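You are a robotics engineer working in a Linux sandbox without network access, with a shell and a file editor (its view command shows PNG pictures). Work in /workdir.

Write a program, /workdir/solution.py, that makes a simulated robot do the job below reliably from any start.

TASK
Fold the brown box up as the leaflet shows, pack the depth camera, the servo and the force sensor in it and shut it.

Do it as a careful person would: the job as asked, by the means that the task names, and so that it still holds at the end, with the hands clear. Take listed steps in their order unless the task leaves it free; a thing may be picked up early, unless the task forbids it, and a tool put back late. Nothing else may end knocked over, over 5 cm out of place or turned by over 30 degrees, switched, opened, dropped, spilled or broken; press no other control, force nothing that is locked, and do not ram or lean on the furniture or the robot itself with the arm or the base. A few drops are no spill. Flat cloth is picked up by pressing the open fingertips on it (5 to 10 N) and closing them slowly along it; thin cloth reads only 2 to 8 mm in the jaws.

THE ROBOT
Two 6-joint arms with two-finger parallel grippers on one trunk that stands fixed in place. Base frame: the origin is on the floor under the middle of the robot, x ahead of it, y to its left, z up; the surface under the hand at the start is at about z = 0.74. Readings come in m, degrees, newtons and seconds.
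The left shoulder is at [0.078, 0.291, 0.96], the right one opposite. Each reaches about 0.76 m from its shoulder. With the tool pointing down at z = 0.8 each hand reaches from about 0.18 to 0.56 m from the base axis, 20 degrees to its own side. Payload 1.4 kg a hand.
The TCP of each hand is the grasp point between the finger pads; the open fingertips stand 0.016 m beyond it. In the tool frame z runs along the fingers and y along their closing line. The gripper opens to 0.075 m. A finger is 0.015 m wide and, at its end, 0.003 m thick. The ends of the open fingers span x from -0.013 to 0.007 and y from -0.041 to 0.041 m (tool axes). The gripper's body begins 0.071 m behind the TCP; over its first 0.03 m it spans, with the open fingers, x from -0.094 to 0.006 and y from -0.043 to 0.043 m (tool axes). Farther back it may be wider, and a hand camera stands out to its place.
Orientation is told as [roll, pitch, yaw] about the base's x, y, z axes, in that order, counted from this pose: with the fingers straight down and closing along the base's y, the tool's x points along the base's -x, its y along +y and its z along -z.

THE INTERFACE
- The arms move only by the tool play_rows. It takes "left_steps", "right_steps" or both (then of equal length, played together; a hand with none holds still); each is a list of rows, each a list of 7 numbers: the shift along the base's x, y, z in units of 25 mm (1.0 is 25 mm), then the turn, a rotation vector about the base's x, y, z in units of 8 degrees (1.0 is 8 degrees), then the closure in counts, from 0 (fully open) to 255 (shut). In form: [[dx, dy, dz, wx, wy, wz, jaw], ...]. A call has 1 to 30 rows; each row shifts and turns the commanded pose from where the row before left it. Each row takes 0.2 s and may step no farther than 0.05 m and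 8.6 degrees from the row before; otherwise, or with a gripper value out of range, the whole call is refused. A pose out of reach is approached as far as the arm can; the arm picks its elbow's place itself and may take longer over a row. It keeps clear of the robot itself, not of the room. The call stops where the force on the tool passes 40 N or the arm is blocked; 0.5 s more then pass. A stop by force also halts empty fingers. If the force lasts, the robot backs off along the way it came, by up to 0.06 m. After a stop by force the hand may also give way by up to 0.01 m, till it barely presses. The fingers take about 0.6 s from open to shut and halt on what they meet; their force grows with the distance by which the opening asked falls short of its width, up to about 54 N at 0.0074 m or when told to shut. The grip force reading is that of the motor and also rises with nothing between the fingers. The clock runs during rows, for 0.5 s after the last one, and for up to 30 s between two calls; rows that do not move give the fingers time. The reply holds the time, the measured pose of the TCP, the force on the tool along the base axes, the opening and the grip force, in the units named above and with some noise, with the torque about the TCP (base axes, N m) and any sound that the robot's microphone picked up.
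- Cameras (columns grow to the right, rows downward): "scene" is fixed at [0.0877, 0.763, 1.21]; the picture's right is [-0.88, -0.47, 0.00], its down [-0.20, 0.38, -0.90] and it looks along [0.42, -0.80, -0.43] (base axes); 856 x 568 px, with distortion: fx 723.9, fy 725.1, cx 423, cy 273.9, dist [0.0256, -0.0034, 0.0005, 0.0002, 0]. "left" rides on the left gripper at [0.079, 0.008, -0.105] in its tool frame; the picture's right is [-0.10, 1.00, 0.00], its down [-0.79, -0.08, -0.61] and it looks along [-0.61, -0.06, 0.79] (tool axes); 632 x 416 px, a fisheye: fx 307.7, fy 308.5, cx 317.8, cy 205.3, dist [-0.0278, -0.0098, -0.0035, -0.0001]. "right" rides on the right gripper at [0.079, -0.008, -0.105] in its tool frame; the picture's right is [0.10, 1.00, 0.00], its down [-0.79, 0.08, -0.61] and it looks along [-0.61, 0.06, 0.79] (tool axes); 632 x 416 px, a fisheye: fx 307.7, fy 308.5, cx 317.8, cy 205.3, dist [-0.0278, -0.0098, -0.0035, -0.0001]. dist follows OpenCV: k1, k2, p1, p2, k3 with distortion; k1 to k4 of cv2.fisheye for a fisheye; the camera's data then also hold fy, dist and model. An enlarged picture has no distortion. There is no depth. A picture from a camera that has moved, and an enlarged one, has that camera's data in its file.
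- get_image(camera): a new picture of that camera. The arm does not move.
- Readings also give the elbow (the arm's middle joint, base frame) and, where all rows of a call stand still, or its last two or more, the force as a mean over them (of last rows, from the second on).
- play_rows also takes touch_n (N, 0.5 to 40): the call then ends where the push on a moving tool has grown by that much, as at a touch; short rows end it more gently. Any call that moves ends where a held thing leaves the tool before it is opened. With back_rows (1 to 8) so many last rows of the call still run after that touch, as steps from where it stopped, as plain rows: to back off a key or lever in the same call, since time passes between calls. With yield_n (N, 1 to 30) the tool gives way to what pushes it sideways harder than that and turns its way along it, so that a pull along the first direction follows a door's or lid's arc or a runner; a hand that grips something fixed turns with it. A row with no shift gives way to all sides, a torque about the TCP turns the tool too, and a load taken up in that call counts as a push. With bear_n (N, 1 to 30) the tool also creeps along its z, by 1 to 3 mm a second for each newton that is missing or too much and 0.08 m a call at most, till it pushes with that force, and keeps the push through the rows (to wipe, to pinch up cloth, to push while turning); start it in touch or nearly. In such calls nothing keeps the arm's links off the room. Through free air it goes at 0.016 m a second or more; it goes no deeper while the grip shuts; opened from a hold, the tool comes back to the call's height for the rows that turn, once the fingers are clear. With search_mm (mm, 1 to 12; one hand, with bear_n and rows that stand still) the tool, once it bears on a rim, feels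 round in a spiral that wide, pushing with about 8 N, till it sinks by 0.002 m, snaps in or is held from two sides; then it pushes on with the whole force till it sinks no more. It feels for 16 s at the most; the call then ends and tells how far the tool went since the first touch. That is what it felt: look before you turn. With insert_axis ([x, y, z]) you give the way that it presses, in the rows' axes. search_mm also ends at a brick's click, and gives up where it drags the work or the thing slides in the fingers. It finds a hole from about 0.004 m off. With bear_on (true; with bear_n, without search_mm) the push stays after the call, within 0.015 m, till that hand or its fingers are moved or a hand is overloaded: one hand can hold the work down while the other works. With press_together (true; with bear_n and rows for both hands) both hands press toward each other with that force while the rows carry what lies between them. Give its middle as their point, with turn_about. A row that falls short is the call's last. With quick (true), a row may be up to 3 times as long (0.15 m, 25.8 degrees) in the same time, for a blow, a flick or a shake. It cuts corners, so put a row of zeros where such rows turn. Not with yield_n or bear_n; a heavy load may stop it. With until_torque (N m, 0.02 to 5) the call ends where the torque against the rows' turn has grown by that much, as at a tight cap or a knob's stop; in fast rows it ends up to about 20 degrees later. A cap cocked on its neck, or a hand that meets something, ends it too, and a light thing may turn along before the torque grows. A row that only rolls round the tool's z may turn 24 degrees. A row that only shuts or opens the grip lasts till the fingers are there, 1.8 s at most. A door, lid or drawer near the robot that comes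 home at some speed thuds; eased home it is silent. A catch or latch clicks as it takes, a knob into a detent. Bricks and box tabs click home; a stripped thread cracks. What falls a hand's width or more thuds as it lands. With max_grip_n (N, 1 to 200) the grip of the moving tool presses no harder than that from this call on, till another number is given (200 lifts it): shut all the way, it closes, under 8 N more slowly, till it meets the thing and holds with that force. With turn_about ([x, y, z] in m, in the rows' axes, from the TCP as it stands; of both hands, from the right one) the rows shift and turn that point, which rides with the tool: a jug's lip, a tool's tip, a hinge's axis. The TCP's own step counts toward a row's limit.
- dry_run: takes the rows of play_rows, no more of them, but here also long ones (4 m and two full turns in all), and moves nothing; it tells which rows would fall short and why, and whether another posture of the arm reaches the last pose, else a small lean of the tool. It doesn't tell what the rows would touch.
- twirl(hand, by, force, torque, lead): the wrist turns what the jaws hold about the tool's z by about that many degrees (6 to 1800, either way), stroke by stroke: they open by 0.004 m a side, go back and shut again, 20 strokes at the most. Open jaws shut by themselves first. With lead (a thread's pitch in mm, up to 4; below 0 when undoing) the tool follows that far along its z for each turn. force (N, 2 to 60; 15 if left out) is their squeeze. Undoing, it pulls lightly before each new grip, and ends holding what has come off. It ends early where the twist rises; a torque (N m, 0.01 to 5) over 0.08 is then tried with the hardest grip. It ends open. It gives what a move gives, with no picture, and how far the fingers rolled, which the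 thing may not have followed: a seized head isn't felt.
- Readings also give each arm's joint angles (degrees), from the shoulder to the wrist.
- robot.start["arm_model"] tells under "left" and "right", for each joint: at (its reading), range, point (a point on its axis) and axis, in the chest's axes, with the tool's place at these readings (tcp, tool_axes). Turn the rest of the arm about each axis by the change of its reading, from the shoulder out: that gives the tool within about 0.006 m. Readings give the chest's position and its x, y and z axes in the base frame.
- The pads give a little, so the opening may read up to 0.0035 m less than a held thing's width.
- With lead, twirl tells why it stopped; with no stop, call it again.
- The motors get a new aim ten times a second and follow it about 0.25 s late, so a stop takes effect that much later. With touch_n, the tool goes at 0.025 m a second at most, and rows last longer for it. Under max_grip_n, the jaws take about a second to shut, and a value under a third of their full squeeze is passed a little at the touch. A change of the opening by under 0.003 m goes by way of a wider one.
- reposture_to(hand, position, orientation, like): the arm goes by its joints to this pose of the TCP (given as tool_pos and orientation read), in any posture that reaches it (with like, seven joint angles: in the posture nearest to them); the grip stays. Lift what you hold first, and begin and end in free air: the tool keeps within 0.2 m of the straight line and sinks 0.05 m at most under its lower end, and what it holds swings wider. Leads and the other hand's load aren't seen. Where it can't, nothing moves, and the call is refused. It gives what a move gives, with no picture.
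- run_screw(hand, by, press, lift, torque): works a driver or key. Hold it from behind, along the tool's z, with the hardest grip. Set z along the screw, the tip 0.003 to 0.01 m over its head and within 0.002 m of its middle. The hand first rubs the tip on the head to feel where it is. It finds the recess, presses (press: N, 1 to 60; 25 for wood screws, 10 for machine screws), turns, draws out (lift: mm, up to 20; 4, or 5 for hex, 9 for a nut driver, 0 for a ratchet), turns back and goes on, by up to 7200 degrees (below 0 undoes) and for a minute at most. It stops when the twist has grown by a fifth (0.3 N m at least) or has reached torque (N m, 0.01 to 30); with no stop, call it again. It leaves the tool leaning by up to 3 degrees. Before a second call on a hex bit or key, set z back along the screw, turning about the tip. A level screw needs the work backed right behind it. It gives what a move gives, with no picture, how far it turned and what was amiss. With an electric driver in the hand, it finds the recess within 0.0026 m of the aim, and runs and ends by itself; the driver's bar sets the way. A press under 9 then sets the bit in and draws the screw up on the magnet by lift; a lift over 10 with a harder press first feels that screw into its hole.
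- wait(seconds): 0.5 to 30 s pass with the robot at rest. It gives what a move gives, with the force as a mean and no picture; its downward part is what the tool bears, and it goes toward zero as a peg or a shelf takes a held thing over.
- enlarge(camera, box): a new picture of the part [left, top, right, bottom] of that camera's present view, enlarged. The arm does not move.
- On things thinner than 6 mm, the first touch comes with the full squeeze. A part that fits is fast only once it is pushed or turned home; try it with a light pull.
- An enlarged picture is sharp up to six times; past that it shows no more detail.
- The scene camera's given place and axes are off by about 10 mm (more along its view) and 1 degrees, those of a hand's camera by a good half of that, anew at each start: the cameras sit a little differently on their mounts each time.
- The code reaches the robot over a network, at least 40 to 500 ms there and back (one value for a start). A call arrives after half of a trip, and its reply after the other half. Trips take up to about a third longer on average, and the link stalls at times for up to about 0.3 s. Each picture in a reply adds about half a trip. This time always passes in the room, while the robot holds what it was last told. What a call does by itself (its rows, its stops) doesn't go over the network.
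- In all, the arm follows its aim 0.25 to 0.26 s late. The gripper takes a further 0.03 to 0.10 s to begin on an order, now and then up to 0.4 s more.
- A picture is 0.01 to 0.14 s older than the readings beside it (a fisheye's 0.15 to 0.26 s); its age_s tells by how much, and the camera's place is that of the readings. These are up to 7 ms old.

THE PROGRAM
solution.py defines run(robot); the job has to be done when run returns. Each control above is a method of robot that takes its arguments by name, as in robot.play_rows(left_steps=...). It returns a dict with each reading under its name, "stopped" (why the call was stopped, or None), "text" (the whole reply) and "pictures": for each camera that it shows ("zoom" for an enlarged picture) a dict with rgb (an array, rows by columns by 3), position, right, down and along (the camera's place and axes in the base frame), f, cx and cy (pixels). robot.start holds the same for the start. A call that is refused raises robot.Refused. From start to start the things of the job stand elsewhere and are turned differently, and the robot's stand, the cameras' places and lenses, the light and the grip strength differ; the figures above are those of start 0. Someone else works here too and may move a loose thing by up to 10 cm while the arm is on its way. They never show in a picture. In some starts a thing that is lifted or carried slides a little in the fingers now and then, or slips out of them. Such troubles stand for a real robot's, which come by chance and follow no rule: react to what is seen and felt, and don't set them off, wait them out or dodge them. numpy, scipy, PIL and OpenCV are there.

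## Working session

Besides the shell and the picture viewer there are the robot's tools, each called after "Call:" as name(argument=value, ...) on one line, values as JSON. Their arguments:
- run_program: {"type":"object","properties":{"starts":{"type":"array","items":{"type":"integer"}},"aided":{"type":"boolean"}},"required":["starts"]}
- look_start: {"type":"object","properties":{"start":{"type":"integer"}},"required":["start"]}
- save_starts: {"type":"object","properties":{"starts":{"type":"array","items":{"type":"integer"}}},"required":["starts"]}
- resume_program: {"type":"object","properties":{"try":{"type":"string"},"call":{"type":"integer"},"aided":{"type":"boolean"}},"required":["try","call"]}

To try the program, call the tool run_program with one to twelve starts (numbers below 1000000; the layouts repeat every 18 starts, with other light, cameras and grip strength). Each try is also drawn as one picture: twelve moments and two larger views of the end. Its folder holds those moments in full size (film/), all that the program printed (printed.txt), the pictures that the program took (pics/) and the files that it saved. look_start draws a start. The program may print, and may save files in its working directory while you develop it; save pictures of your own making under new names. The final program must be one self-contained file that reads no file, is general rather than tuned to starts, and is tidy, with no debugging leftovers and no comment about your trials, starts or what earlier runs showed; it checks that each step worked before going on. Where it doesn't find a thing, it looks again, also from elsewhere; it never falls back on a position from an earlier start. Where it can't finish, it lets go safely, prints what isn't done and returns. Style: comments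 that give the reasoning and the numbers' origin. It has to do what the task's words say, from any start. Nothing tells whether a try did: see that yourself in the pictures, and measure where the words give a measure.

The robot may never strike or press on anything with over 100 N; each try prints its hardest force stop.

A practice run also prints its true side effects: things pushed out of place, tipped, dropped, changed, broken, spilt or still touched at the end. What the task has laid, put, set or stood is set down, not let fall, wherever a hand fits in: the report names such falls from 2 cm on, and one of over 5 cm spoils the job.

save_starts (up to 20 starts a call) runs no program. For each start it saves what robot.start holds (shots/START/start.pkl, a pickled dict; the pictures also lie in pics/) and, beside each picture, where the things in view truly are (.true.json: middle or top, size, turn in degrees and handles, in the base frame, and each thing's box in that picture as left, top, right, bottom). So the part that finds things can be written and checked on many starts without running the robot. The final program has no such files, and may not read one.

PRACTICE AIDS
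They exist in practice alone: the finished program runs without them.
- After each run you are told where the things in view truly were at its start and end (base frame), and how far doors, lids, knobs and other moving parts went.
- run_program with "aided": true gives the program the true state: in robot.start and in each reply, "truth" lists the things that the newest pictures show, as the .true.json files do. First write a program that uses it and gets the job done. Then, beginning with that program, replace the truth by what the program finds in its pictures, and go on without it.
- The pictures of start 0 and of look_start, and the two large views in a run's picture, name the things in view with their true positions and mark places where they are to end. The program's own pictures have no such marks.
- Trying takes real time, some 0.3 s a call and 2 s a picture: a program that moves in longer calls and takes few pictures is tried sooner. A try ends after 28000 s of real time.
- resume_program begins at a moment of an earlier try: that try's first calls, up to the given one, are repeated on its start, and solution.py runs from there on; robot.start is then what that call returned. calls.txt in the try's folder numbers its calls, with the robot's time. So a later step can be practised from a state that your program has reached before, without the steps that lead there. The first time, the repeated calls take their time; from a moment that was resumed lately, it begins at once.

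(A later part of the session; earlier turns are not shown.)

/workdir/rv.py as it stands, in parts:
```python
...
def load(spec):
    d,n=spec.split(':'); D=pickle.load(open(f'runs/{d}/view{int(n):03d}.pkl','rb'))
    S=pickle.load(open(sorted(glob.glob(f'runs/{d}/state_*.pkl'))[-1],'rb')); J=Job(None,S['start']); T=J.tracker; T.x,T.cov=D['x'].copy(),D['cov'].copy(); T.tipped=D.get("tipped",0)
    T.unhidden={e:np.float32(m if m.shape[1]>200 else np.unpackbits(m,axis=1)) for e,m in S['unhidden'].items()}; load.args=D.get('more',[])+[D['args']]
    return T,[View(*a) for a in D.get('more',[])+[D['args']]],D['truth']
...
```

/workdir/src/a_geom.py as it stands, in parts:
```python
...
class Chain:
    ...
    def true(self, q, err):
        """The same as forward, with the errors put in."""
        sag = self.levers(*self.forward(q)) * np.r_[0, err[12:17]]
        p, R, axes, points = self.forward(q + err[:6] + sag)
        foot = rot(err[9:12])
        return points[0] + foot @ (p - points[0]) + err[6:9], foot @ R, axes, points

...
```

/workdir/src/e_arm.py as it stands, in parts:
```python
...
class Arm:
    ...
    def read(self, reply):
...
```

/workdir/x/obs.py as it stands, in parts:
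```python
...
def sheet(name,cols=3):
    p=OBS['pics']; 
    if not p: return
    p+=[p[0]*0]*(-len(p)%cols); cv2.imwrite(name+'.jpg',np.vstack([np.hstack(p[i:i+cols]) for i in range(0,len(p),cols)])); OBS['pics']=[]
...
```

```bash
cd /workdir; cat lq; awk '$1>=1640 && $1<=1870' runs/073_start116/log.txt | grep -v "   \. " | cut -c1-170; echo; awk '$1>=1590' runs/073_start119/log.txt | cut -c1-150 | head -150
```

```text
#!/bin/bash
# lq RUN_startN from to [extra filter]: quiet verbose log
V=1 FROM=$2 TO=$3 ./lg $1 300 ${W:-170} | tail -n +2 | grep -v "travel\|settle\|tour\|thing\|resync\|ease_off${4:+\\|$4}" | sed 's/ g 0[.0-9]* [0-9]*//g; s/   \. //; s/ [0-9/,]\{30,\}//; s/ *$//; s/the force on the tool passed its //; s/(the readings are.*//'
1647   look 140 R 83/132 FAIL T z44 [413 71 -179] [2 3 -0]  fl=50/45!
1647   look 140 R 98/116 T z44 [413 70 -179] [2 3 -0]  ba=37/40 fl=44/45 be+=79/86! w+=84/87 be-=91/90
1677   use look_across right [30 25] [3.5 8 51.2] 0s
1680   use look_across right [-90 0] [0.1 27.7 52.4] 0s
1683   look 142 R 129/132,94/106 T z44 [418 72 -180] [2 2 0]  be+=77/86! w+=83/87! w-=29/29
1683 BITE [wing -1] 153
1683   use bite right [-1 0 18 50] [2.7 8.1 17.1] 0s
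1687   look 143 R 106/120 T z44 [419 72 -180] [3 2 0]  be+=77/86! w+=83/87!
1725   use look_across right [0 25] [8.1 10.5 40.6] 0s
1728   use look_across right [-90 0] [0.1 24 50.5] 0s
1731   look 145 R 126/138,97/104 T z44 [412 73 -178] [1 1 0]  be+=77/86! w+=83/87! w-=79/80
1731 BITE [wing -1] 161
1731   use bite right [1 0 0 29] [0 12.7 16.5] 0s
1739   look 146 R 31/40 FAIL T z44 [414 73 -178] [2 1 -0]  be+=77/86! w+=83/87!
1739   look 146 R 32/40 FAIL T z44 [414 73 -178] [2 2 -0]  ba=38/39 fl=46/45 be+=76/86! w+=86/87 be-=89/90 w-=79/80
1739 TROUBLE bite Trouble('the box is not as it was expected') [alone begin look]
1739 RECOVER
1769   look 147 L 111/163,127/137,97/183,99/145,16/41,0/12,130/171,143/189 T z44 [413 62 -178] [2 -7 0]  ba=35/39? li=-2/-0 fl=33/45! be+=79/86? w+=94/87! be-=83/90? w-=8
1769   thing 154 depth camera 0.90 [640 -316 136] [-1 1 1]
1769   thing 154 servo 0.90 [416 376 132] [-2 -5 2]
1769   thing 154 force sensor 0.85 [276 340 0] [0 0 82]
1769 BITE [wing -1] 161
1769   use bite right [1 0 0 29] [3 14.3 25.3] 0s
1802   look 155 R 40/75 FAIL T z44 [415 71 -178] [4 2 -0]  ba=35/39! fl=33/45! be+=79/86! w+=93/87! be-=83/90!
1802   look 155 R 17/45 FAIL T z44 [412 62 -178] [0 -6 0]  ba=34/39! fl=34/45! be+=78/86! w+=79/87! be-=82/90! w-=71/80!
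1802 TROUBLE bite Trouble('the box is not as it was expected') [alone begin look]
1802 RECOVER
1831   look 156 L 106/150,100/126,93/165,79/142,12/37,0/10,123/163,127/191 T z44 [414 58 -179] [2 -9 -1]  ba=33/39? li=2/-0 fl=-1/45! be+=90/86? w+=79/87! be-=99/90? w-=7
1831   thing 163 depth camera 0.90 [640 -316 136] [-1 1 1]
1831   thing 163 servo 0.91 [416 376 128] [-2 -5 -2]
1831   thing 163 force sensor 0.85 [276 340 0] [0 0 82]
1831 BITE [wing -1] 161
1831   use bite right [1 0 0 29] [3 14 35] 0s
1864   look 164 R 21/53 FAIL T z44 [410 71 -177] [-1 4 1]  ba=33/39! fl=-1/45! be+=90/86! w+=79/87! be-=99/90!
1864   look 164 R 17/45 FAIL T z44 [410 67 -177] [-1 1 1]  ba=32/39! fl=-1/45! be+=89/86! w+=78/87! be-=98/90! w-=77/80
1864 TROUBLE bite Trouble('the box is not as it was expected') [alone begin look]
1864 RECOVER

1590    . rock r [-94 34 63] [-0 1 1] g 30.2 0 
1592    . rock r [-92 34 62] [-2 -1 2] g 2.1 36 
1597    . rock r [-110 8 27] [2 -0 2] g 2.1 36 
1599    . leave r [-106 -31 88] [0 2 -3] g 30.2 0 
1600   look 131 R 189/209 [415 -73 -1] [3 5 1] 
1600 STAGE contents 1600.8
1600 PACK depth camera
1600   use carry right [180 15 f] [2.2 24.9 18.6] 0s
1607    . travel r [-119 -273 77] [4 0 -1] g 75 0 
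1608   thing 132 depth camera 0.94 [300 -350 132] [5 4 2]
1610    . settle r [-121 -269 75] [3 -1 -1] g 75 0 
1612    . settle r [-120 -267 76] [1 -1 -1] g 75 0 
1617    . carry r [-112 -279 9] [-2 1 2] g 52 0 
1618    . carry r [-110 -280 9] [-1 1 1] g 25.6 28 
1624    . carry r [2 29 32] [-3 -4 0] g 25.6 28 
1625   look 133 R 136/143 [414 -71 -1] [2 7 1] 
1626    . settle r [-1 34 32] [-2 -2 -0] g 25.6 28 
1628    . settle r [-0 35 32] [-5 -3 -0] g 25.6 28 
1631    . carry r [-3 33 12] [-2 -2 8] g 25.6 28 
1632    . carry r [-2 33 13] [-1 -1 0] g 36.6 0 
1634    . carry r [0 30 100] [-0 0 -2] g 74.6 0 
1636   look 134 R 164/172 [416 -73 -1] [4 5 1] 
1636   thing 134 depth camera 0.90 [414 -39 176] [4 5 -3]
1636 PACK servo
1636   use carry left [0 15 f] [7.8 13.9 6.3] 1s
1641    . travel r [-153 -358 225] [3 -2 1] g 74.6 0 
1645    . travel l [-161 320 79] [3 -1 -1] g 74.6 0 
1646   thing 135 servo 0.85 [278 258 32] [-4 -3 1]
1650    . settle l [-162 317 76] [4 -1 -0] g 74.6 0 
1655 TEXT None [left hand out of reach, approached as far as the arm can: row 7 (row 7: the arm would meet the robot's body; short by 0.007 m and 0.0 
1655   resync left play [-1.2 -1 10.7] 1
1655    . carry l [-148 327 17] [1 -0 0] g 68.8 0 
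1656    . carry l [-152 315 70] [-1 2 -2] g 75.1 0 
1656 TROUBLE pack Trouble('the fingers met something on their way to the servo') [carry]
1656 RECOVER
1659    . leave l [-148 314 150] [-0 -0 -2] g 75.1 0 
1662    . travel l [-176 491 224] [-4 -2 -2] g 75.1 0 
1665    . tour l [-101 313 263] [-4 0 -2] g 75.1 0 r [-88 -178 265] [-4 -0 -2] g 74.6 0 
1670    . tour l [-86 341 243] [2 -0 1] g 75.1 0 r [-70 -204 245] [3 1 2] g 74.6 0 
1676    . tour l [-23 313 245] [-5 2 -3] g 75.1 0 r [-14 -173 246] [-5 -1 -2] g 74.6 0 
1680    . tour l [-23 254 223] [5 -2 2] g 75.1 0 r [-12 -114 225] [-2 -0 0] g 74.6 0 
1681   look 136 L 134/143,167/187,230/234,167/196,21/27,31/36,246/272,226/233 [415 -72 -1] [3 6 1]  li=-1/-0 fl=63/64 be+=86/87? w+=101/94! be-=89/86?
1681   thing 143 depth camera 0.71 [412 -40 176] [2 4 -3]
1681   thing 143 servo 0.75 [284 260 28] [2 -1 -3]
1681   thing 143 force sensor 0.79 [448 332 0] [-2 3 -85]
1681 PACK servo
1681   use carry left [15 15 f] [12.4 15.1 7.2] 2s
1708    . travel r [-160 -357 225] [2 -2 2] g 74.6 0 
1714    . travel l [-153 317 75] [4 -1 -0] g 75.1 0 
1715   thing 144 servo 0.85 [278 258 32] [-4 -3 1]
1719    . settle l [-154 313 75] [0 1 -1] g 75.1 0 
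1721    . settle l [-155 314 76] [1 0 -0] g 75.1 0 
1726    . carry l [-145 328 8] [-1 -0 2] g 71.9 0 
1728    . carry l [-145 328 8] [-1 0 2] g 36 27 
1737    . carry l [-36 -13 46] [-3 4 0] g 36 27 
1738   look 145 L 123/130 [416 -74 -1] [4 4 1]  be-=89/86!
1739    . settle l [-38 -14 46] [-4 6 -1] g 36 27 
1742    . carry l [-41 -11 11] [-0 1 5] g 36 27 
1743    . carry l [-40 -12 10] [-0 1 3] g 47 0 
1745    . carry l [-38 -12 97] [0 -0 -2] g 75.1 0 
1746   look 146 L 138/145 [418 -74 -1] [6 4 1]  be-=89/86!
1746   thing 146 servo 0.83 [378 -94 100] [2 6 0]
1746 PACK force sensor
1746   use carry left [30 30 f] [4.5 17.8 10.9] 5s
1758    . travel l [-13 388 69] [0 -0 2] g 75.1 0 
1759   thing 147 force sensor 0.94 [442 334 0] [-8 5 -85]
1762    . settle l [-13 390 68] [4 -0 -1] g 75.1 0 
1763    . settle l [-13 390 68] [3 -0 -2] g 75.1 0 
1765    . settle l [-13 390 69] [5 -0 -1] g 75.1 0 
1769    . carry l [15 410 11] [-5 -1 2] g 75.1 0 
1772    . carry l [18 410 11] [-1 -0 2] g 0 27 
1773    . carry l [18 410 11] [-1 0 2] g 10.9 0 
1775    . carry l [22 411 99] [0 -1 -2] g 75 0 
1776   look 148 L 2/5 FAIL [418 -75 -1] [6 3 1]  w+=101/94! be-=89/86!
1776   thing 148 force sensor 0.95 [460 346 0] [-6 4 -87]
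1776 PACK force sensor
1776   use carry left [30 30 f] [4.5 17.8 10.9] 4s
1782    . travel l [-0 403 67] [-1 -1 1] g 75 0 
1783   thing 149 force sensor 0.93 [456 344 0] [-10 2 -87]
1785    . settle l [-0 401 67] [3 0 -2] g 75 0 
1787    . settle l [1 400 69] [0 1 -3] g 75 0 
1791    . carry l [30 417 12] [-3 -0 2] g 75 0 
1795    . carry l [33 417 12] [-2 -0 2] g 0.1 24 
1796    . carry l [33 417 12] [-1 0 1] g 11 0 
1798    . carry l [37 418 100] [0 0 -3] g 75.1 0 
1799   look 150 L 2/13 FAIL [433 -57 -3] [21 21 -1]  w+=101/94! be-=89/86!
1799   thing 150 force sensor 0.95 [475 355 0] [-6 6 -88]
1799 PACK force sensor
1799   use carry left [30 30 f] [4.5 17.8 10.9] 5s
1805    . travel l [13 413 68] [-0 -0 2] g 75.1 0 
1806   thing 151 force sensor 0.93 [471 351 0] [-10 2 -88]
1808    . settle l [16 406 68] [5 0 -1] g 75.1 0 
1810    . settle l [16 408 68] [0 0 -3] g 75.1 0 
1815    . carry l [44 427 11] [-4 -1 2] g 75.1 0 
1818    . carry l [46 426 11] [-1 -0 2] g 0 28 
1819    . carry l [46 426 11] [0 -0 1] g 10.9 0 
1822    . carry l [47 426 98] [0 0 -3] g 75.2 0 
1823   look 152 L 0/0 FAIL [418 -74 -1] [6 4 1]  w+=101/94! be-=89/86!
1823   thing 152 force sensor 0.95 [489 361 0] [-6 4 -87]
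1823 PACK force sensor
1823   use carry left [30 30 f] [4.5 17.8 10.9] 4s
1828    . travel l [28 420 69] [-0 -0 2] g 75.2 0 
1829   thing 153 force sensor 0.94 [487 359 0] [-8 2 -87]
1831    . settle l [32 418 69] [2 0 1] g 75.2 0 
1836    . carry l [59 433 8] [-4 -0 2] g 75.2 0 
1838    . carry l [62 434 8] [-3 -1 2] g 46.2 26 
1848    . carry l [34 -10 68] [6 -5 -2] g 46.2 26 
1849   look 154 L 115/132 [417 -74 -1] [5 4 1]  w+=100/94! be-=89/86!
1850    . settle l [38 -12 69] [-3 3 -2] g 46.2 26 
1852    . settle l [38 -15 70] [-2 3 -0] g 46.2 26 
1854    . settle l [38 -14 68] [3 -2 -1] g 46.2 26 
1857 TEXT stopped in row 6 (left hand): the held thing left the tool; the commanded pose is now the measured one []
1857   resync left play [1 0 5.9] 0.9
1857    . carry l [42 -18 18] [4 -2 7] g 30.9 0 
1858    . carry l [38 -16 17] [-1 0 1] g 41.5 0 
1860    . carry l [40 -17 103] [5 -4 -3] g 74.8 0 
1861   look 155 L 121/123 [416 -74 -1] [4 4 1]  w+=99/94! be-=89/86!
1861   thing 155 force sensor 0.95 [466 -107 0] [4 4 16]
1861 PACK force sensor
1861   use carry right [120 -15 f] [16.6 18.6 0.4] 10s
1877    . travel l [-178 491 221] [3 1 1] g 74.8 0 
1883    . travel r [38 -22 77] [-3 -4 0] g 74.6 0 
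1884   thing 156 force sensor 0.98 [466 -103 0] [4 8 16]
1886    . settle r [44 -12 75] [-4 -5 -1] g 74.6 0 
1888    . settle r [42 -13 74] [2 1 0] g 74.6 0 
1892    . carry r [48 -28 8] [-1 -0 1] g 74.6 0 
1894    . carry r [49 -28 7] [-4 -3 2] g 47 27 
1896 TEXT stopped in row 6 (right hand): the held thing left the tool; the commanded pose is now the measured one []
1896   resync right play [2.7 -5 0.4] 1.1
1896    . carry r [42 -19 74] [-5 -3 0] g 13.2 0 
1898    . carry r [42 -18 73] [-0 -0 0] g 24.4 0 
1900    . carry r [45 -17 159] [1 1 -1] g 74.8 0 
1901   look 157 R 110/130 [416 -74 -2] [4 5 0]  w+=100/94!
1901   thing 157 force sensor 0.97 [469 -108 0] [4 7 16]
1901 PACK force sensor
1901   use carry right [90 0 f] [18.2 13.9 -2.1] 10s
1913    . travel r [56 -34 78] [-1 -0 2] g 74.8 0 
1914   thing 158 force sensor 0.83 [467 -102 0] [2 13 16]
1916    . settle r [54 -28 75] [-7 -4 0] g 74.8 0 
1918    . settle r [55 -25 76] [-1 -2 1] g 74.8 0 
1919    . settle r [53 -26 74] [-0 -0 -0] g 74.8 0 
1922 TEXT stopped in row 6 (right hand): the force on the tool changed by as much as was asked; the commanded pose now lies on the row's line, as far 
1922   resync right play [1.8 -3.5 39.6] 1.3
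1922    . carry r [51 -29 46] [-4 -2 1] g 74.8 0 
1923    . carry r [53 -22 70] [1 1 -2] g 74.8 0 
1923 TROUBLE pack Trouble('the fingers met something on their way to the force sensor') [carry]
1923 RECOVER
1925    . leave r [56 -18 145] [-1 0 -2] g 74.8 0 
1930    . travel r [-157 -345 222] [-1 2 -1] g 74.8 0 
1933    . tour l [-104 314 261] [-4 1 -2] g 74.8 0 r [-89 -164 262] [-3 -1 -2] g 74.8 0 
```

```bash
cd /workdir; awk '$1>=1933' runs/073_start119/log.txt | cut -c1-170 | head -50; ls runs/073_start119/pics | sed -n '145,150p'; cat mont.py; python3 - <<'E'
import cv2,glob,numpy as np
fs=sorted(glob.glob('/workdir/runs/073_start119/pics/*.png')); print(len(fs),fs[0],fs[-1])
E
```

```text
1933    . tour l [-104 314 261] [-4 1 -2] g 74.8 0 r [-89 -164 262] [-3 -1 -2] g 74.8 0 
1938    . tour l [-87 344 241] [3 0 2] g 74.8 0 r [-69 -193 243] [-0 0 2] g 74.8 0 
1944    . tour l [-25 314 242] [-6 1 -2] g 74.8 0 r [-12 -163 242] [-5 -1 -3] g 74.8 0 
1948    . tour l [-25 256 220] [5 -3 1] g 74.8 0 r [-12 -103 223] [-4 -2 -2] g 74.8 0 
1949   look 159 L 148/150,161/180,231/234,185/218,13/35,30/35,230/249,228/232 [415 -72 -1] [3 7 1]  li=-1/-0 fl=65/64 be+=87/87? w+=101/94! be-=91/86? w-=92/91
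1949   thing 166 depth camera 0.75 [412 -40 176] [1 5 -2]
1949   thing 166 servo 0.83 [376 -96 96] [0 4 -4]
1949   thing 166 force sensor 0.53 [468 -108 0] [3 7 16]
1949 PACK force sensor
1949   use carry right [0 15 f] [15.4 24.6 1.3] 8s
1981    . travel l [-179 489 222] [3 2 3] g 74.8 0 
1985    . travel r [33 -33 75] [-1 -2 1] g 74.8 0 
1987   thing 167 force sensor 0.97 [470 -108 0] [5 7 16]
1988    . settle r [38 -33 74] [-6 -2 1] g 74.8 0 
1990    . settle r [40 -32 75] [-5 -3 0] g 74.8 0 
1991    . settle r [38 -34 75] [2 2 -0] g 74.8 0 
1995    . carry r [52 -36 7] [-5 -2 1] g 74.8 0 
2000    . carry r [55 -36 7] [-2 -1 3] g 55.8 27 
2003    . carry r [40 -14 68] [5 2 -4] g 55.8 27 
2005   look 168 R 5/117 FAIL z56 [376 -92 16] [-9 8 -26]  w+=101/94! be-=91/86!
2008    . carry r [39 -13 11] [-3 -2 -0] g 55.8 28 
2010    . carry r [40 -14 11] [-0 -0 0] g 66.7 0 
2012    . carry r [43 -9 95] [1 0 -2] g 72.5 0 
2013   look 169 R 99/122 [385 -93 42] [2 7 -1]  w+=100/94! be-=91/86!
2013   thing 169 force sensor 0.98 [451 -80 0] [3 10 -31]
2013 EXC pack the force sensor Trouble('it did not work') [run:2355 contents:2248 step:2158]
1270_right.json
1270_right.png
127_right.json
127_right.png
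154_right.json
154_right.png
import sys,glob
from PIL import Image,ImageDraw
# usage: mont.py out cols width files...
out,cols,w=sys.argv[1],int(sys.argv[2]),int(sys.argv[3])
fs=sys.argv[4:]
ims=[]
for f in fs:
    im=Image.open(f).convert('RGB'); im=im.resize((w,int(im.height*w/im.width)),Image.LANCZOS)
    ImageDraw.Draw(im).text((3,3),f.split('/')[-1][:-4],fill=(255,255,0)); ims.append(im)
h=max(i.height for i in ims); rows=(len(ims)+cols-1)//cols
M=Image.new('RGB',(w*cols,h*rows))
for i,im in enumerate(ims): M.paste(im,((i%cols)*w,(i//cols)*h))
M.save(out,quality=90)
172 /workdir/runs/073_start119/pics/000_left.png /workdir/runs/073_start119/pics/995_left.png
```

```bash
cd /workdir; python3 rv.py 073_start116:146 073_start116:155 073_start116:145; 
```

```text
073_start116:146 False [ 2. 16. -0.] ["('back ear', 1)=76/86"]
073_start116:155 False [-0.  5.  0.] ['back=34/39', 'flap=34/45', "('back ear', 1)=78/86", "('wing', 1)=79/87", "('back ear', -1)=82/90", "('wing', -1)=71/80"]
073_start116:145 True [ 0. 16.  0.] ["('back ear', 1)=77/86", "('wing', 1)=83/87"]
```

View /workdir/v/a.jpg

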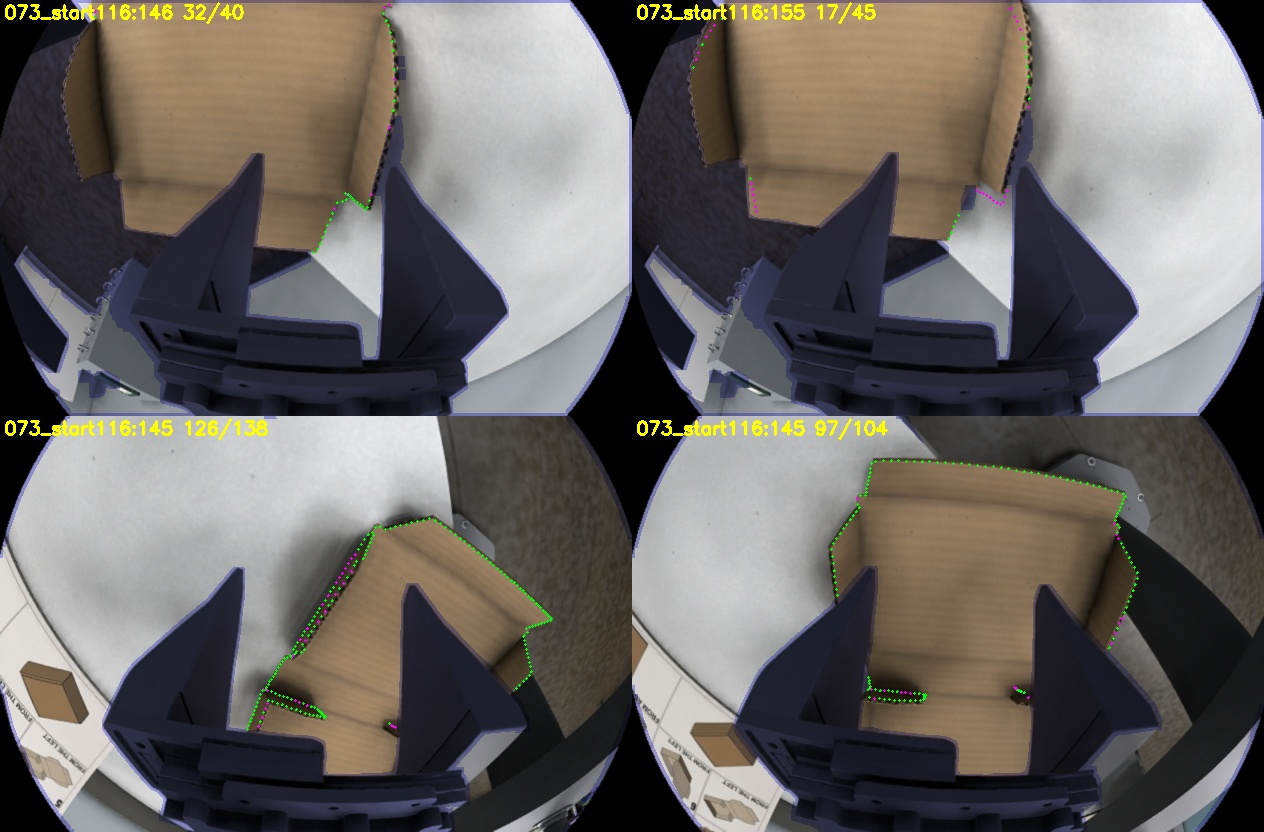

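```bash
cd /workdir; grep -H "FAIL" runs/073_start1*/log.txt | grep -v start116 | cut -c15-150; python3 rv.py 073_start116:147 073_start116:156
```

```text
110/log.txt: 520   look 47 L 70/113 FAIL [422 63 -176] [-2 -7 0]  s+=76/82! be-=-1/-1
110/log.txt:1597   look 123 R 91/145 FAIL T z45 [411 64 -181] [-0 -3 -0] 
110/log.txt:1597   look 123 R 89/131 FAIL T z45 [411 64 -181] [-0 -6 -0]  ba=41/40 fl=63/64 be+=80/85! w+=86/88 be-=84/86
110/log.txt:1751   look 137 R 12/122,41/139 FAIL T z12 [428 100 -188] [6 38 3]  be-=80/86! w-=79/77
110/log.txt:1751   look 137 R 15/107,21/154 FAIL T z12 [414 66 -183] [-6 7 8]  ba=29/36! fl=80/62! be+=84/85 w+=77/88! be-=79/86! w-=102
112/log.txt:  36   look 3 L 19/19 FAIL [373 -5 -158] [-5 1 0] 
113/log.txt:  91   look 18 L 0/0 FAIL [472 -17 -177] [-9 -0 0] 
113/log.txt: 102   look 19 L 33/34 FAIL [474 -17 -177] [-7 -0 0] 
113/log.txt:1914   look 128 R 97/156 FAIL T z44 [414 65 -179] [-4 -1 1]  be+=85/89!
113/log.txt:2024   look 133 R 39/139,76/133 FAIL T z10 [420 131 -185] [5 57 -0]  fl=64/61! be+=83/89! be-=82/86! w-=72/78!
113/log.txt:2024   look 133 R 49/200,38/216 FAIL T z10 [418 59 -180] [4 -3 5]  ba=8/36! fl=75/61! be+=78/89! w+=88/90 be-=77/86! w-=104/
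114/log.txt:  35   look 3 L 0/0 FAIL [382 -57 -155] [-0 0 1] 
114/log.txt:1467   look 121 R 132/214 FAIL T z44 [413 68 -178] [-2 1 -0]  be+=84/87! be-=82/86!
114/log.txt:1512   look 123 R 63/157,55/156 FAIL T z34 [411 72 -179] [-0 9 -7]  ba=34/39! be+=83/87! be-=81/86! w-=72/77!
114/log.txt:1512   look 123 R 67/179,41/176 FAIL T z34 [416 67 -180] [5 -6 -8]  ba=48/39! fl=71/64! be+=80/87! w+=87/90! be-=88/86 w-=66
114/log.txt:1641   look 135 L 111/241 FAIL T z44 [408 51 -172] [-1 -5 -0]  ba=32/39! be+=83/87! be-=82/86!
114/log.txt:1641   look 135 L 185/271 FAIL T z44 [408 51 -172] [-1 -5 -0]  ba=32/39! li=-3/-0? fl=74/64? be+=82/87! w+=90/90 be-=90/86! 
114/log.txt:1750   look 147 R 103/148 FAIL [413 72 -179] [-2 -2 0]  be-=91/86!
114/log.txt:1787   look 150 L 81/121 FAIL [413 72 -179] [-2 -2 -0]  be-=91/86!
114/log.txt:1796   look 151 L 101/145 FAIL [414 74 -179] [-1 -0 0]  fl=99/64? be-=90/86!
114/log.txt:1875   look 158 L 141/202 FAIL [415 72 -179] [0 -2 -0]  fl=98/64?
114/log.txt:1911   look 159 L 90/135 FAIL [415 73 -179] [-0 -2 0]  li=70/65! fl=96/64! be-=83/90! w-=104/92!
115/log.txt:1351   look 115 R 143/212 FAIL T z44 [425 73 -179] [-3 7 1] 
117/log.txt:  97   look 21 L 30/31 FAIL [443 82 158] [-5 4 1] 
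117/log.txt: 104   look 22 L 26/28 FAIL [443 82 158] [-5 4 1] 
119/log.txt:1776   look 148 L 2/5 FAIL [418 -75 -1] [6 3 1]  w+=101/94! be-=89/86!
119/log.txt:1799   look 150 L 2/13 FAIL [433 -57 -3] [21 21 -1]  w+=101/94! be-=89/86!
119/log.txt:1823   look 152 L 0/0 FAIL [418 -74 -1] [6 4 1]  w+=101/94! be-=89/86!
119/log.txt:2005   look 168 R 5/117 FAIL z56 [376 -92 16] [-9 8 -26]  w+=101/94! be-=91/86!
121/log.txt:  35   look 3 L 0/0 FAIL [407 -125 168] [-1 -0 -1] 
121/log.txt:  70   look 18 L 0/0 FAIL [406 -126 169] [-2 -1 -0] 
121/log.txt:  76   look 19 L 0/0 FAIL [406 -126 169] [-2 -1 -0] 
124/log.txt:  35   look 3 L 0/0 FAIL [430 -71 -155] [3 -1 -0] 
124/log.txt:  70   look 18 L 0/0 FAIL [431 -72 -154] [4 -2 -0] 
124/log.txt:  78   look 19 L 0/0 FAIL [431 -72 -154] [4 -2 -0] 
124/log.txt: 458   look 50 L 87/128 FAIL [400 79 -176] [6 -5 0]  s+=79/83!
125/log.txt:1582   look 125 R 72/128 FAIL T z45 [414 71 182] [2 -1 1] 
125/log.txt:1624   look 128 R 83/143 FAIL T z45 [416 72 182] [3 1 0]  be+=82/86! w-=24/27!
125/log.txt:1667   look 130 R 119/175,61/131 FAIL T z35 [409 85 187] [3 11 -0]  fl=65/64 w+=91/94! w-=82/77!
125/log.txt:1667   look 130 R 58/191,91/212 FAIL T z35 [414 76 184] [6 12 -3]  ba=26/39! fl=70/64! be+=75/86! w+=68/94! be-=78/87! w-=66
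125/log.txt:1735   look 139 R 67/141 FAIL T z35 [410 70 186] [3 4 -1]  ba=30/39! li=8/-0! be+=82/86! be-=77/87! w-=71/77!
125/log.txt:1735   look 139 R 86/162 FAIL T z35 [407 76 188] [1 6 1]  ba=35/39! li=5/-0! fl=62/64 be+=81/86! w+=72/94! be-=78/87! w-=78/
125/log.txt:1799   look 148 R 32/123 FAIL T z35 [414 53 184] [7 -12 -3]  ba=27/39! fl=72/64! be+=91/86! w+=90/94! be-=83/87! w-=58/77!
125/log.txt:1799   look 148 R 33/118 FAIL T z35 [409 62 189] [2 -2 2]  ba=26/39! fl=65/64 be+=90/86! w+=74/94! be-=82/87! w-=77/77
125/log.txt:1859   look 157 R 56/128 FAIL T z35 [409 73 188] [1 8 1]  ba=27/39! fl=82/64! be+=90/86! w+=90/94!
125/log.txt:1859   look 157 R 41/114 FAIL T z35 [411 62 187] [4 -4 -0]  ba=30/39! fl=87/64! be+=89/86! w+=75/94! be-=88/87 w-=75/77
125/log.txt:1918   look 166 R 51/134 FAIL T z44 [411 57 188] [4 -3 0]  ba=30/39! fl=76/64! be+=80/86! be-=94/87!
073_start116:147 True [-0. 15.  0.] ['flap=34/45', "('back ear', 1)=82/86?", "('wing', 1)=97/87", "('back ear', -1)=84/90?", "('wing', -1)=82/80"]
073_start116:156 True [ 2.  1. -1.] ['back=33/39?', 'flap=-1/45', "('back ear', 1)=90/86?", "('wing', 1)=78/87", "('back ear', -1)=99/90?"]
```

View /workdir/v/a.jpg

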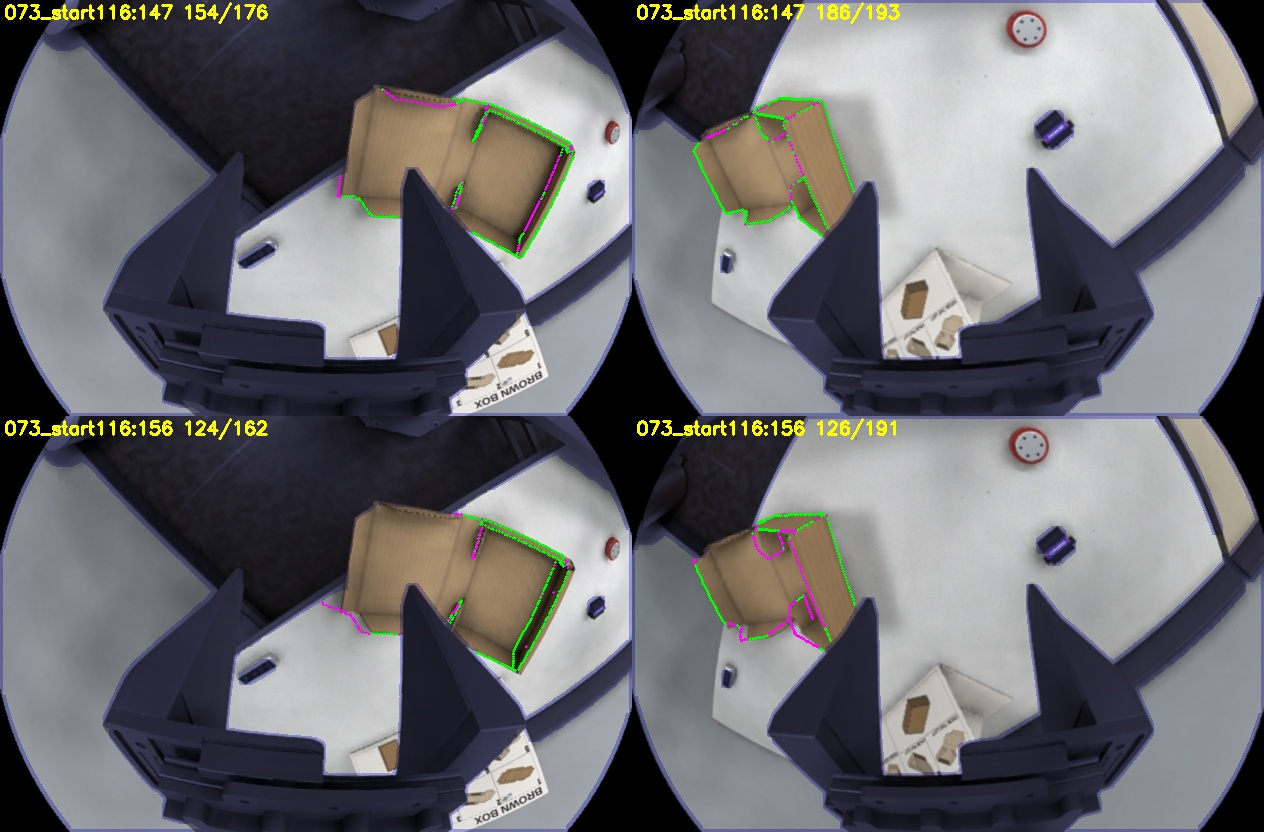

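```bash
cd /workdir; awk '$1>=1690 && $1<=1790' runs/073_start110/log.txt | grep -v "tour\|thing" | cut -c1-150; echo; awk '$1>=1618 && $1<=1700' runs/073_start125/log.txt | grep -v "tour\|thing"| cut -c1-150; for s in 108 110 112 113 114 115 116 117 119 121 124 125; do echo $s $(awk '/RAISE_BACK/{f=1} /STAGE contents/{f=0} f' runs/073_start$s/log.txt | grep -v look\  | grep -oE "^ *[0-9]+ +\. [a-z_]+ .* ba=[0-9]+" | awk '{print $3":"$NF}' | sed 's/ba=//' | tail -n +5); done
```

```text
1691    . leave r [-133 203 74] [-5 -2 1] g 75.2 0 w-=29
1691   use look_across right [0 50] [7.6 2.1 38.4] 0s
1693    . travel r [-129 206 69] [2 1 -2] g 75.2 0 
1695   use look_across right [-90 0] [0.2 24.4 46.5] 0s
1697    . travel r [-39 204 70] [6 3 -1] g 75.2 0 
1699   look 134 R 102/134,131/154 T z44 [413 65 -182] [1 -0 -1]  ba=34/39! be-=80/86! w-=27/29
1699 BITE [wing -1] 153
1699   use bite right [-1 0 18 50] [0.9 11.1 16.8] 0s
1702    . travel r [-108 208 31] [-7 -2 1] g 46.1 0 
1703   look 135 R 93/147 T z44 [411 65 -181] [-0 0 -0]  ba=34/39! be-=80/86!
1704    . settle r [-107 208 31] [-9 -4 0] g 46.1 0 
1707    . bear r [-104 209 2] [-1 -1 2] g 46.1 0 
1708    . bear r [-105 209 0] [-2 -1 4] g 46.1 0 
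1709    . bear r [-105 209 -0] [-2 0 8] g 46.1 0 
1710    . bear r [-104 209 -3] [3 1 22] g 45.7 0 
1713    . bite r [-100 207 -3] [1 0 21] g 37.5 11 
1715    . bite r [-99 207 -2] [2 -2 22] g 30.8 17 w-=37
1717    . bite r [-96 208 -2] [4 -2 26] g 30.7 18 w-=44
1719    . bite r [-95 208 -0] [1 -4 24] g 30.4 17 w-=50
1721    . bite r [-94 209 1] [2 -3 27] g 30.3 17 w-=57
1723    . bite r [-94 208 3] [-2 -3 27] g 29.8 17 w-=64
1724    . bite r [-94 208 6] [-3 -4 24] g 29.3 17 w-=71
1726    . bite r [-93 208 8] [-2 -2 22] g 28.8 18 w-=78
1728    . bite r [-92 208 9] [-3 -3 22] g 28.2 16 w-=85
1733    . bite r [-87 204 0] [-1 -1 16] g 2.4 40 w-=138
1743    . leave r [-130 207 72] [-6 -2 0] g 75.1 0 w-=77
1743   use look_across right [0 50] [7.4 2.5 36.7] 0s
1745    . travel r [-126 210 69] [8 4 -1] g 75.1 0 fl=62
1747   use look_across right [-90 0] [0.3 24.9 44.8] 0s
1750    . travel r [-37 209 69] [6 2 -1] g 75.1 0 
1751   look 137 R 12/122,41/139 FAIL T z12 [428 100 -188] [6 38 3]  be-=80/86! w-=79/77
1751   look 137 R 15/107,21/154 FAIL T z12 [414 66 -183] [-6 7 8]  ba=29/36! fl=80/62! be+=84/85 w+=77/88! be-=79/86! w-=102/77!
1751 TROUBLE bite Trouble('the box is not as it was expected') [look_across look]
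1751 RECOVER
1762    . leave r [-37 209 144] [2 -1 -3] g 75.1 0 
1766    . travel r [149 492 222] [3 -2 1] g 75.1 0 
1788   look 138 L 142/162,177/196,176/212,238/264,30/37,1/8,229/276,222/240 [420 48 -192] [0 -5 -0]  li=-3/-1 fl=70/61! be+=89/85? w+=89/88 be-=88/86?
1788 ROCK
1788   use rock left [1 30] [0 17 89.3] 0s

1618    . travel r [-30 205 70] [6 2 -2] g 74.6 0 
1619   look 127 R 143/154,128/147 T z45 [417 72 182] [4 1 0]  fl=62/64 be+=82/86! w-=25/27
1619 BITE [wing -1] 153
1619   use bite right [-1 10 18 50] [4.6 9.2 17.8] 0s
1623    . travel r [-106 206 32] [-9 -2 1] g 46.8 0 
1624   look 128 R 83/143 FAIL T z45 [416 72 182] [3 1 0]  be+=82/86! w-=24/27!
1624   look 128 R 75/98 T z45 [416 69 183] [3 -4 1]  ba=41/40 fl=61/64! be+=85/86 w+=91/95! be-=90/87 w-=30/27
1627    . settle r [-105 207 33] [-4 -0 1] g 45.9 0 
1629    . bear r [-102 209 3] [-3 -1 1] g 45.9 0 
1630    . bear r [-102 210 1] [-6 -2 4] g 45.9 0 
1631    . bear r [-101 209 0] [6 3 8] g 45.9 0 
1632    . bear r [-101 209 -2] [-0 1 22] g 45.9 0 
1635    . bite r [-99 209 -2] [-2 -1 21] g 38.5 11 
1636    . bite r [-95 208 -2] [1 -1 22] g 31.2 19 w-=37
1638    . bite r [-93 208 -1] [3 -1 25] g 31.2 18 w-=44
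1639    . bite r [-92 208 0] [3 -1 24] g 30.9 20 w-=50
1640    . bite r [-91 208 2] [2 -1 23] g 30.5 18 w-=56
1642    . bite r [-90 208 3] [0 -3 22] g 30.1 19 w-=63
1643    . bite r [-89 208 5] [-2 -3 21] g 29.7 18 w-=70
1645    . bite r [-90 207 8] [-2 -3 20] g 28.9 20 w-=77
1647    . bite r [-88 207 10] [-3 -3 20] g 26.3 18 w-=86
1652    . bite r [-82 206 1] [0 -0 13] g 2.6 30 w-=138
1662    . leave r [-120 208 75] [-10 -3 -1] g 74.4 0 w-=77
1662   use look_across right [-20 25] [12.4 10 32.9] 0s
1663    . travel r [-93 211 71] [8 4 -1] g 74.4 0 
1664   use look_across right [-90 0] [0.1 24.8 47.1] 0s
1666    . travel r [-23 207 72] [6 2 -1] g 74.4 0 
1667   look 130 R 119/175,61/131 FAIL T z35 [409 85 187] [3 11 -0]  fl=65/64 w+=91/94! w-=82/77!
1667   look 130 R 58/191,91/212 FAIL T z35 [414 76 184] [6 12 -3]  ba=26/39! fl=70/64! be+=75/86! w+=68/94! be-=78/87! w-=66/77!
1667 TROUBLE bite Trouble('the box is not as it was expected') [look_across look]
1667 RECOVER
1678    . leave r [-25 205 150] [0 0 -2] g 74.4 0 
1682    . travel r [188 480 223] [2 -2 1] g 74.4 0 
108 raise_back:90 travel:44 leave:40
110 raise_back:90 travel:45
112 raise_back:86 travel:42 leave:39
113 raise_back:89 travel:44
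114 raise_back:90 travel:45
115 raise_back:90 travel:45 leave:40
116 raise_back:91 travel:45 leave:40
117 raise_back:90 travel:45 rock:43 leave:40
119 raise_back:90 travel:45
121 raise_back:90 travel:44 leave:39
124 raise_back:90 travel:45
125 raise_back:90 travel:45
```

```bash
cd /workdir; cat rthings.py; python3 - <<'E'
import json,glob
seen=set()
for f in glob.glob('/workdir/shots/4/pics/*.true.json'):
    t=json.load(open(f))
    for x in (t if isinstance(t,list) else t['things']):
        if x['name'] in('servo','force sensor','depth camera') and x['name'] not in seen: seen.add(x['name']); print({k:v for k,v in x.items() if k in('name','size','centre')})
E
python3 rv.py 073_start110:123 073_start114:121 073_start125:125 073_start115:115; cp v/a.jpg v/b.jpg; python3 - <<'E'
import sys; sys.argv=['x']
exec(open('/workdir/rv.py').read().split("if __name__")[0])
ims=[]
for k in (147,156,158,148):
    D=pickle.load(open(f'runs/073_start119/view{k}.pkl','rb')); im=np.ascontiguousarray(D['args'][1]['rgb'][...,::-1]); ims.append(cv2.resize(im[20:228,160:476],None,fx=2,fy=2))
sheet(ims,2)
E
```

```text
# regression of thing finding on saved views
from rv import *
import re
n=bad=0; low=[]
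for f in sorted(glob.glob(f'runs/{sys.argv[1]}/log.txt')):
    d=f.split('/')[1]; L=[l.split() for l in open(f) if '  thing ' in l]; cnt={}
    for w in L: cnt[w[2]]=cnt.get(w[2],0)+1
    for w in L:
        name=w[3] if w[3]=='servo' else w[3]+' '+w[4]; k=int(w[2]); many=cnt[w[2]]>1
        if many and (k<=16 or len(sys.argv)<3): continue
        try: T,vs,tr=load(f'{d}:{k-7*many}')
        except FileNotFoundError: continue
        if name not in tr or tr[name]['old'] and not many: continue
        t=np.array(tr[name]['centre'][:2]); M=Map(T,vs) if many else Map(T,vs,t,(.14,.14),2*MM)
        p=M.find_thing(name); n+=1; low.append(M.score)
        off=T.x[T.PLACE][:2]-tr['brown box']['centre'][:2]
        if p is None or norm(p[:2]-t-off)>.012 or M.score<.6: bad+=1; print(d,k,many,name,'%.2f'%M.score,None if p is None else ((p[:2]-t-off)*1e3).round(), 'lid %.0f'%tr['lid']['now'])
print(n,bad,np.percentile(low,[5,50]))
{'name': 'depth camera', 'centre': [0.317, -0.532, 0.75], 'size': [0.088, 0.026, 0.019]}
{'name': 'servo', 'centre': [0.435, 0.214, 0.75], 'size': [0.054, 0.042, 0.02]}
{'name': 'force sensor', 'centre': [0.311, 0.177, 0.749], 'size': [0.048, 0.048, 0.019]}
073_start110:123 False [ 0. 11. -0.] ["('back ear', 1)=80/85"]
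073_start114:121 True [-2. 13. -0.] ['back=36/39', "('back ear', 1)=83/87", "('back ear', -1)=82/86"]
073_start125:125 True [ 2. 14.  0.] ['top=83/80', 'flap=59/64', "('back ear', 1)=82/86"]
073_start115:115 True [-3. 19.  1.] ['back=36/39', "('back ear', -1)=83/87"]
```

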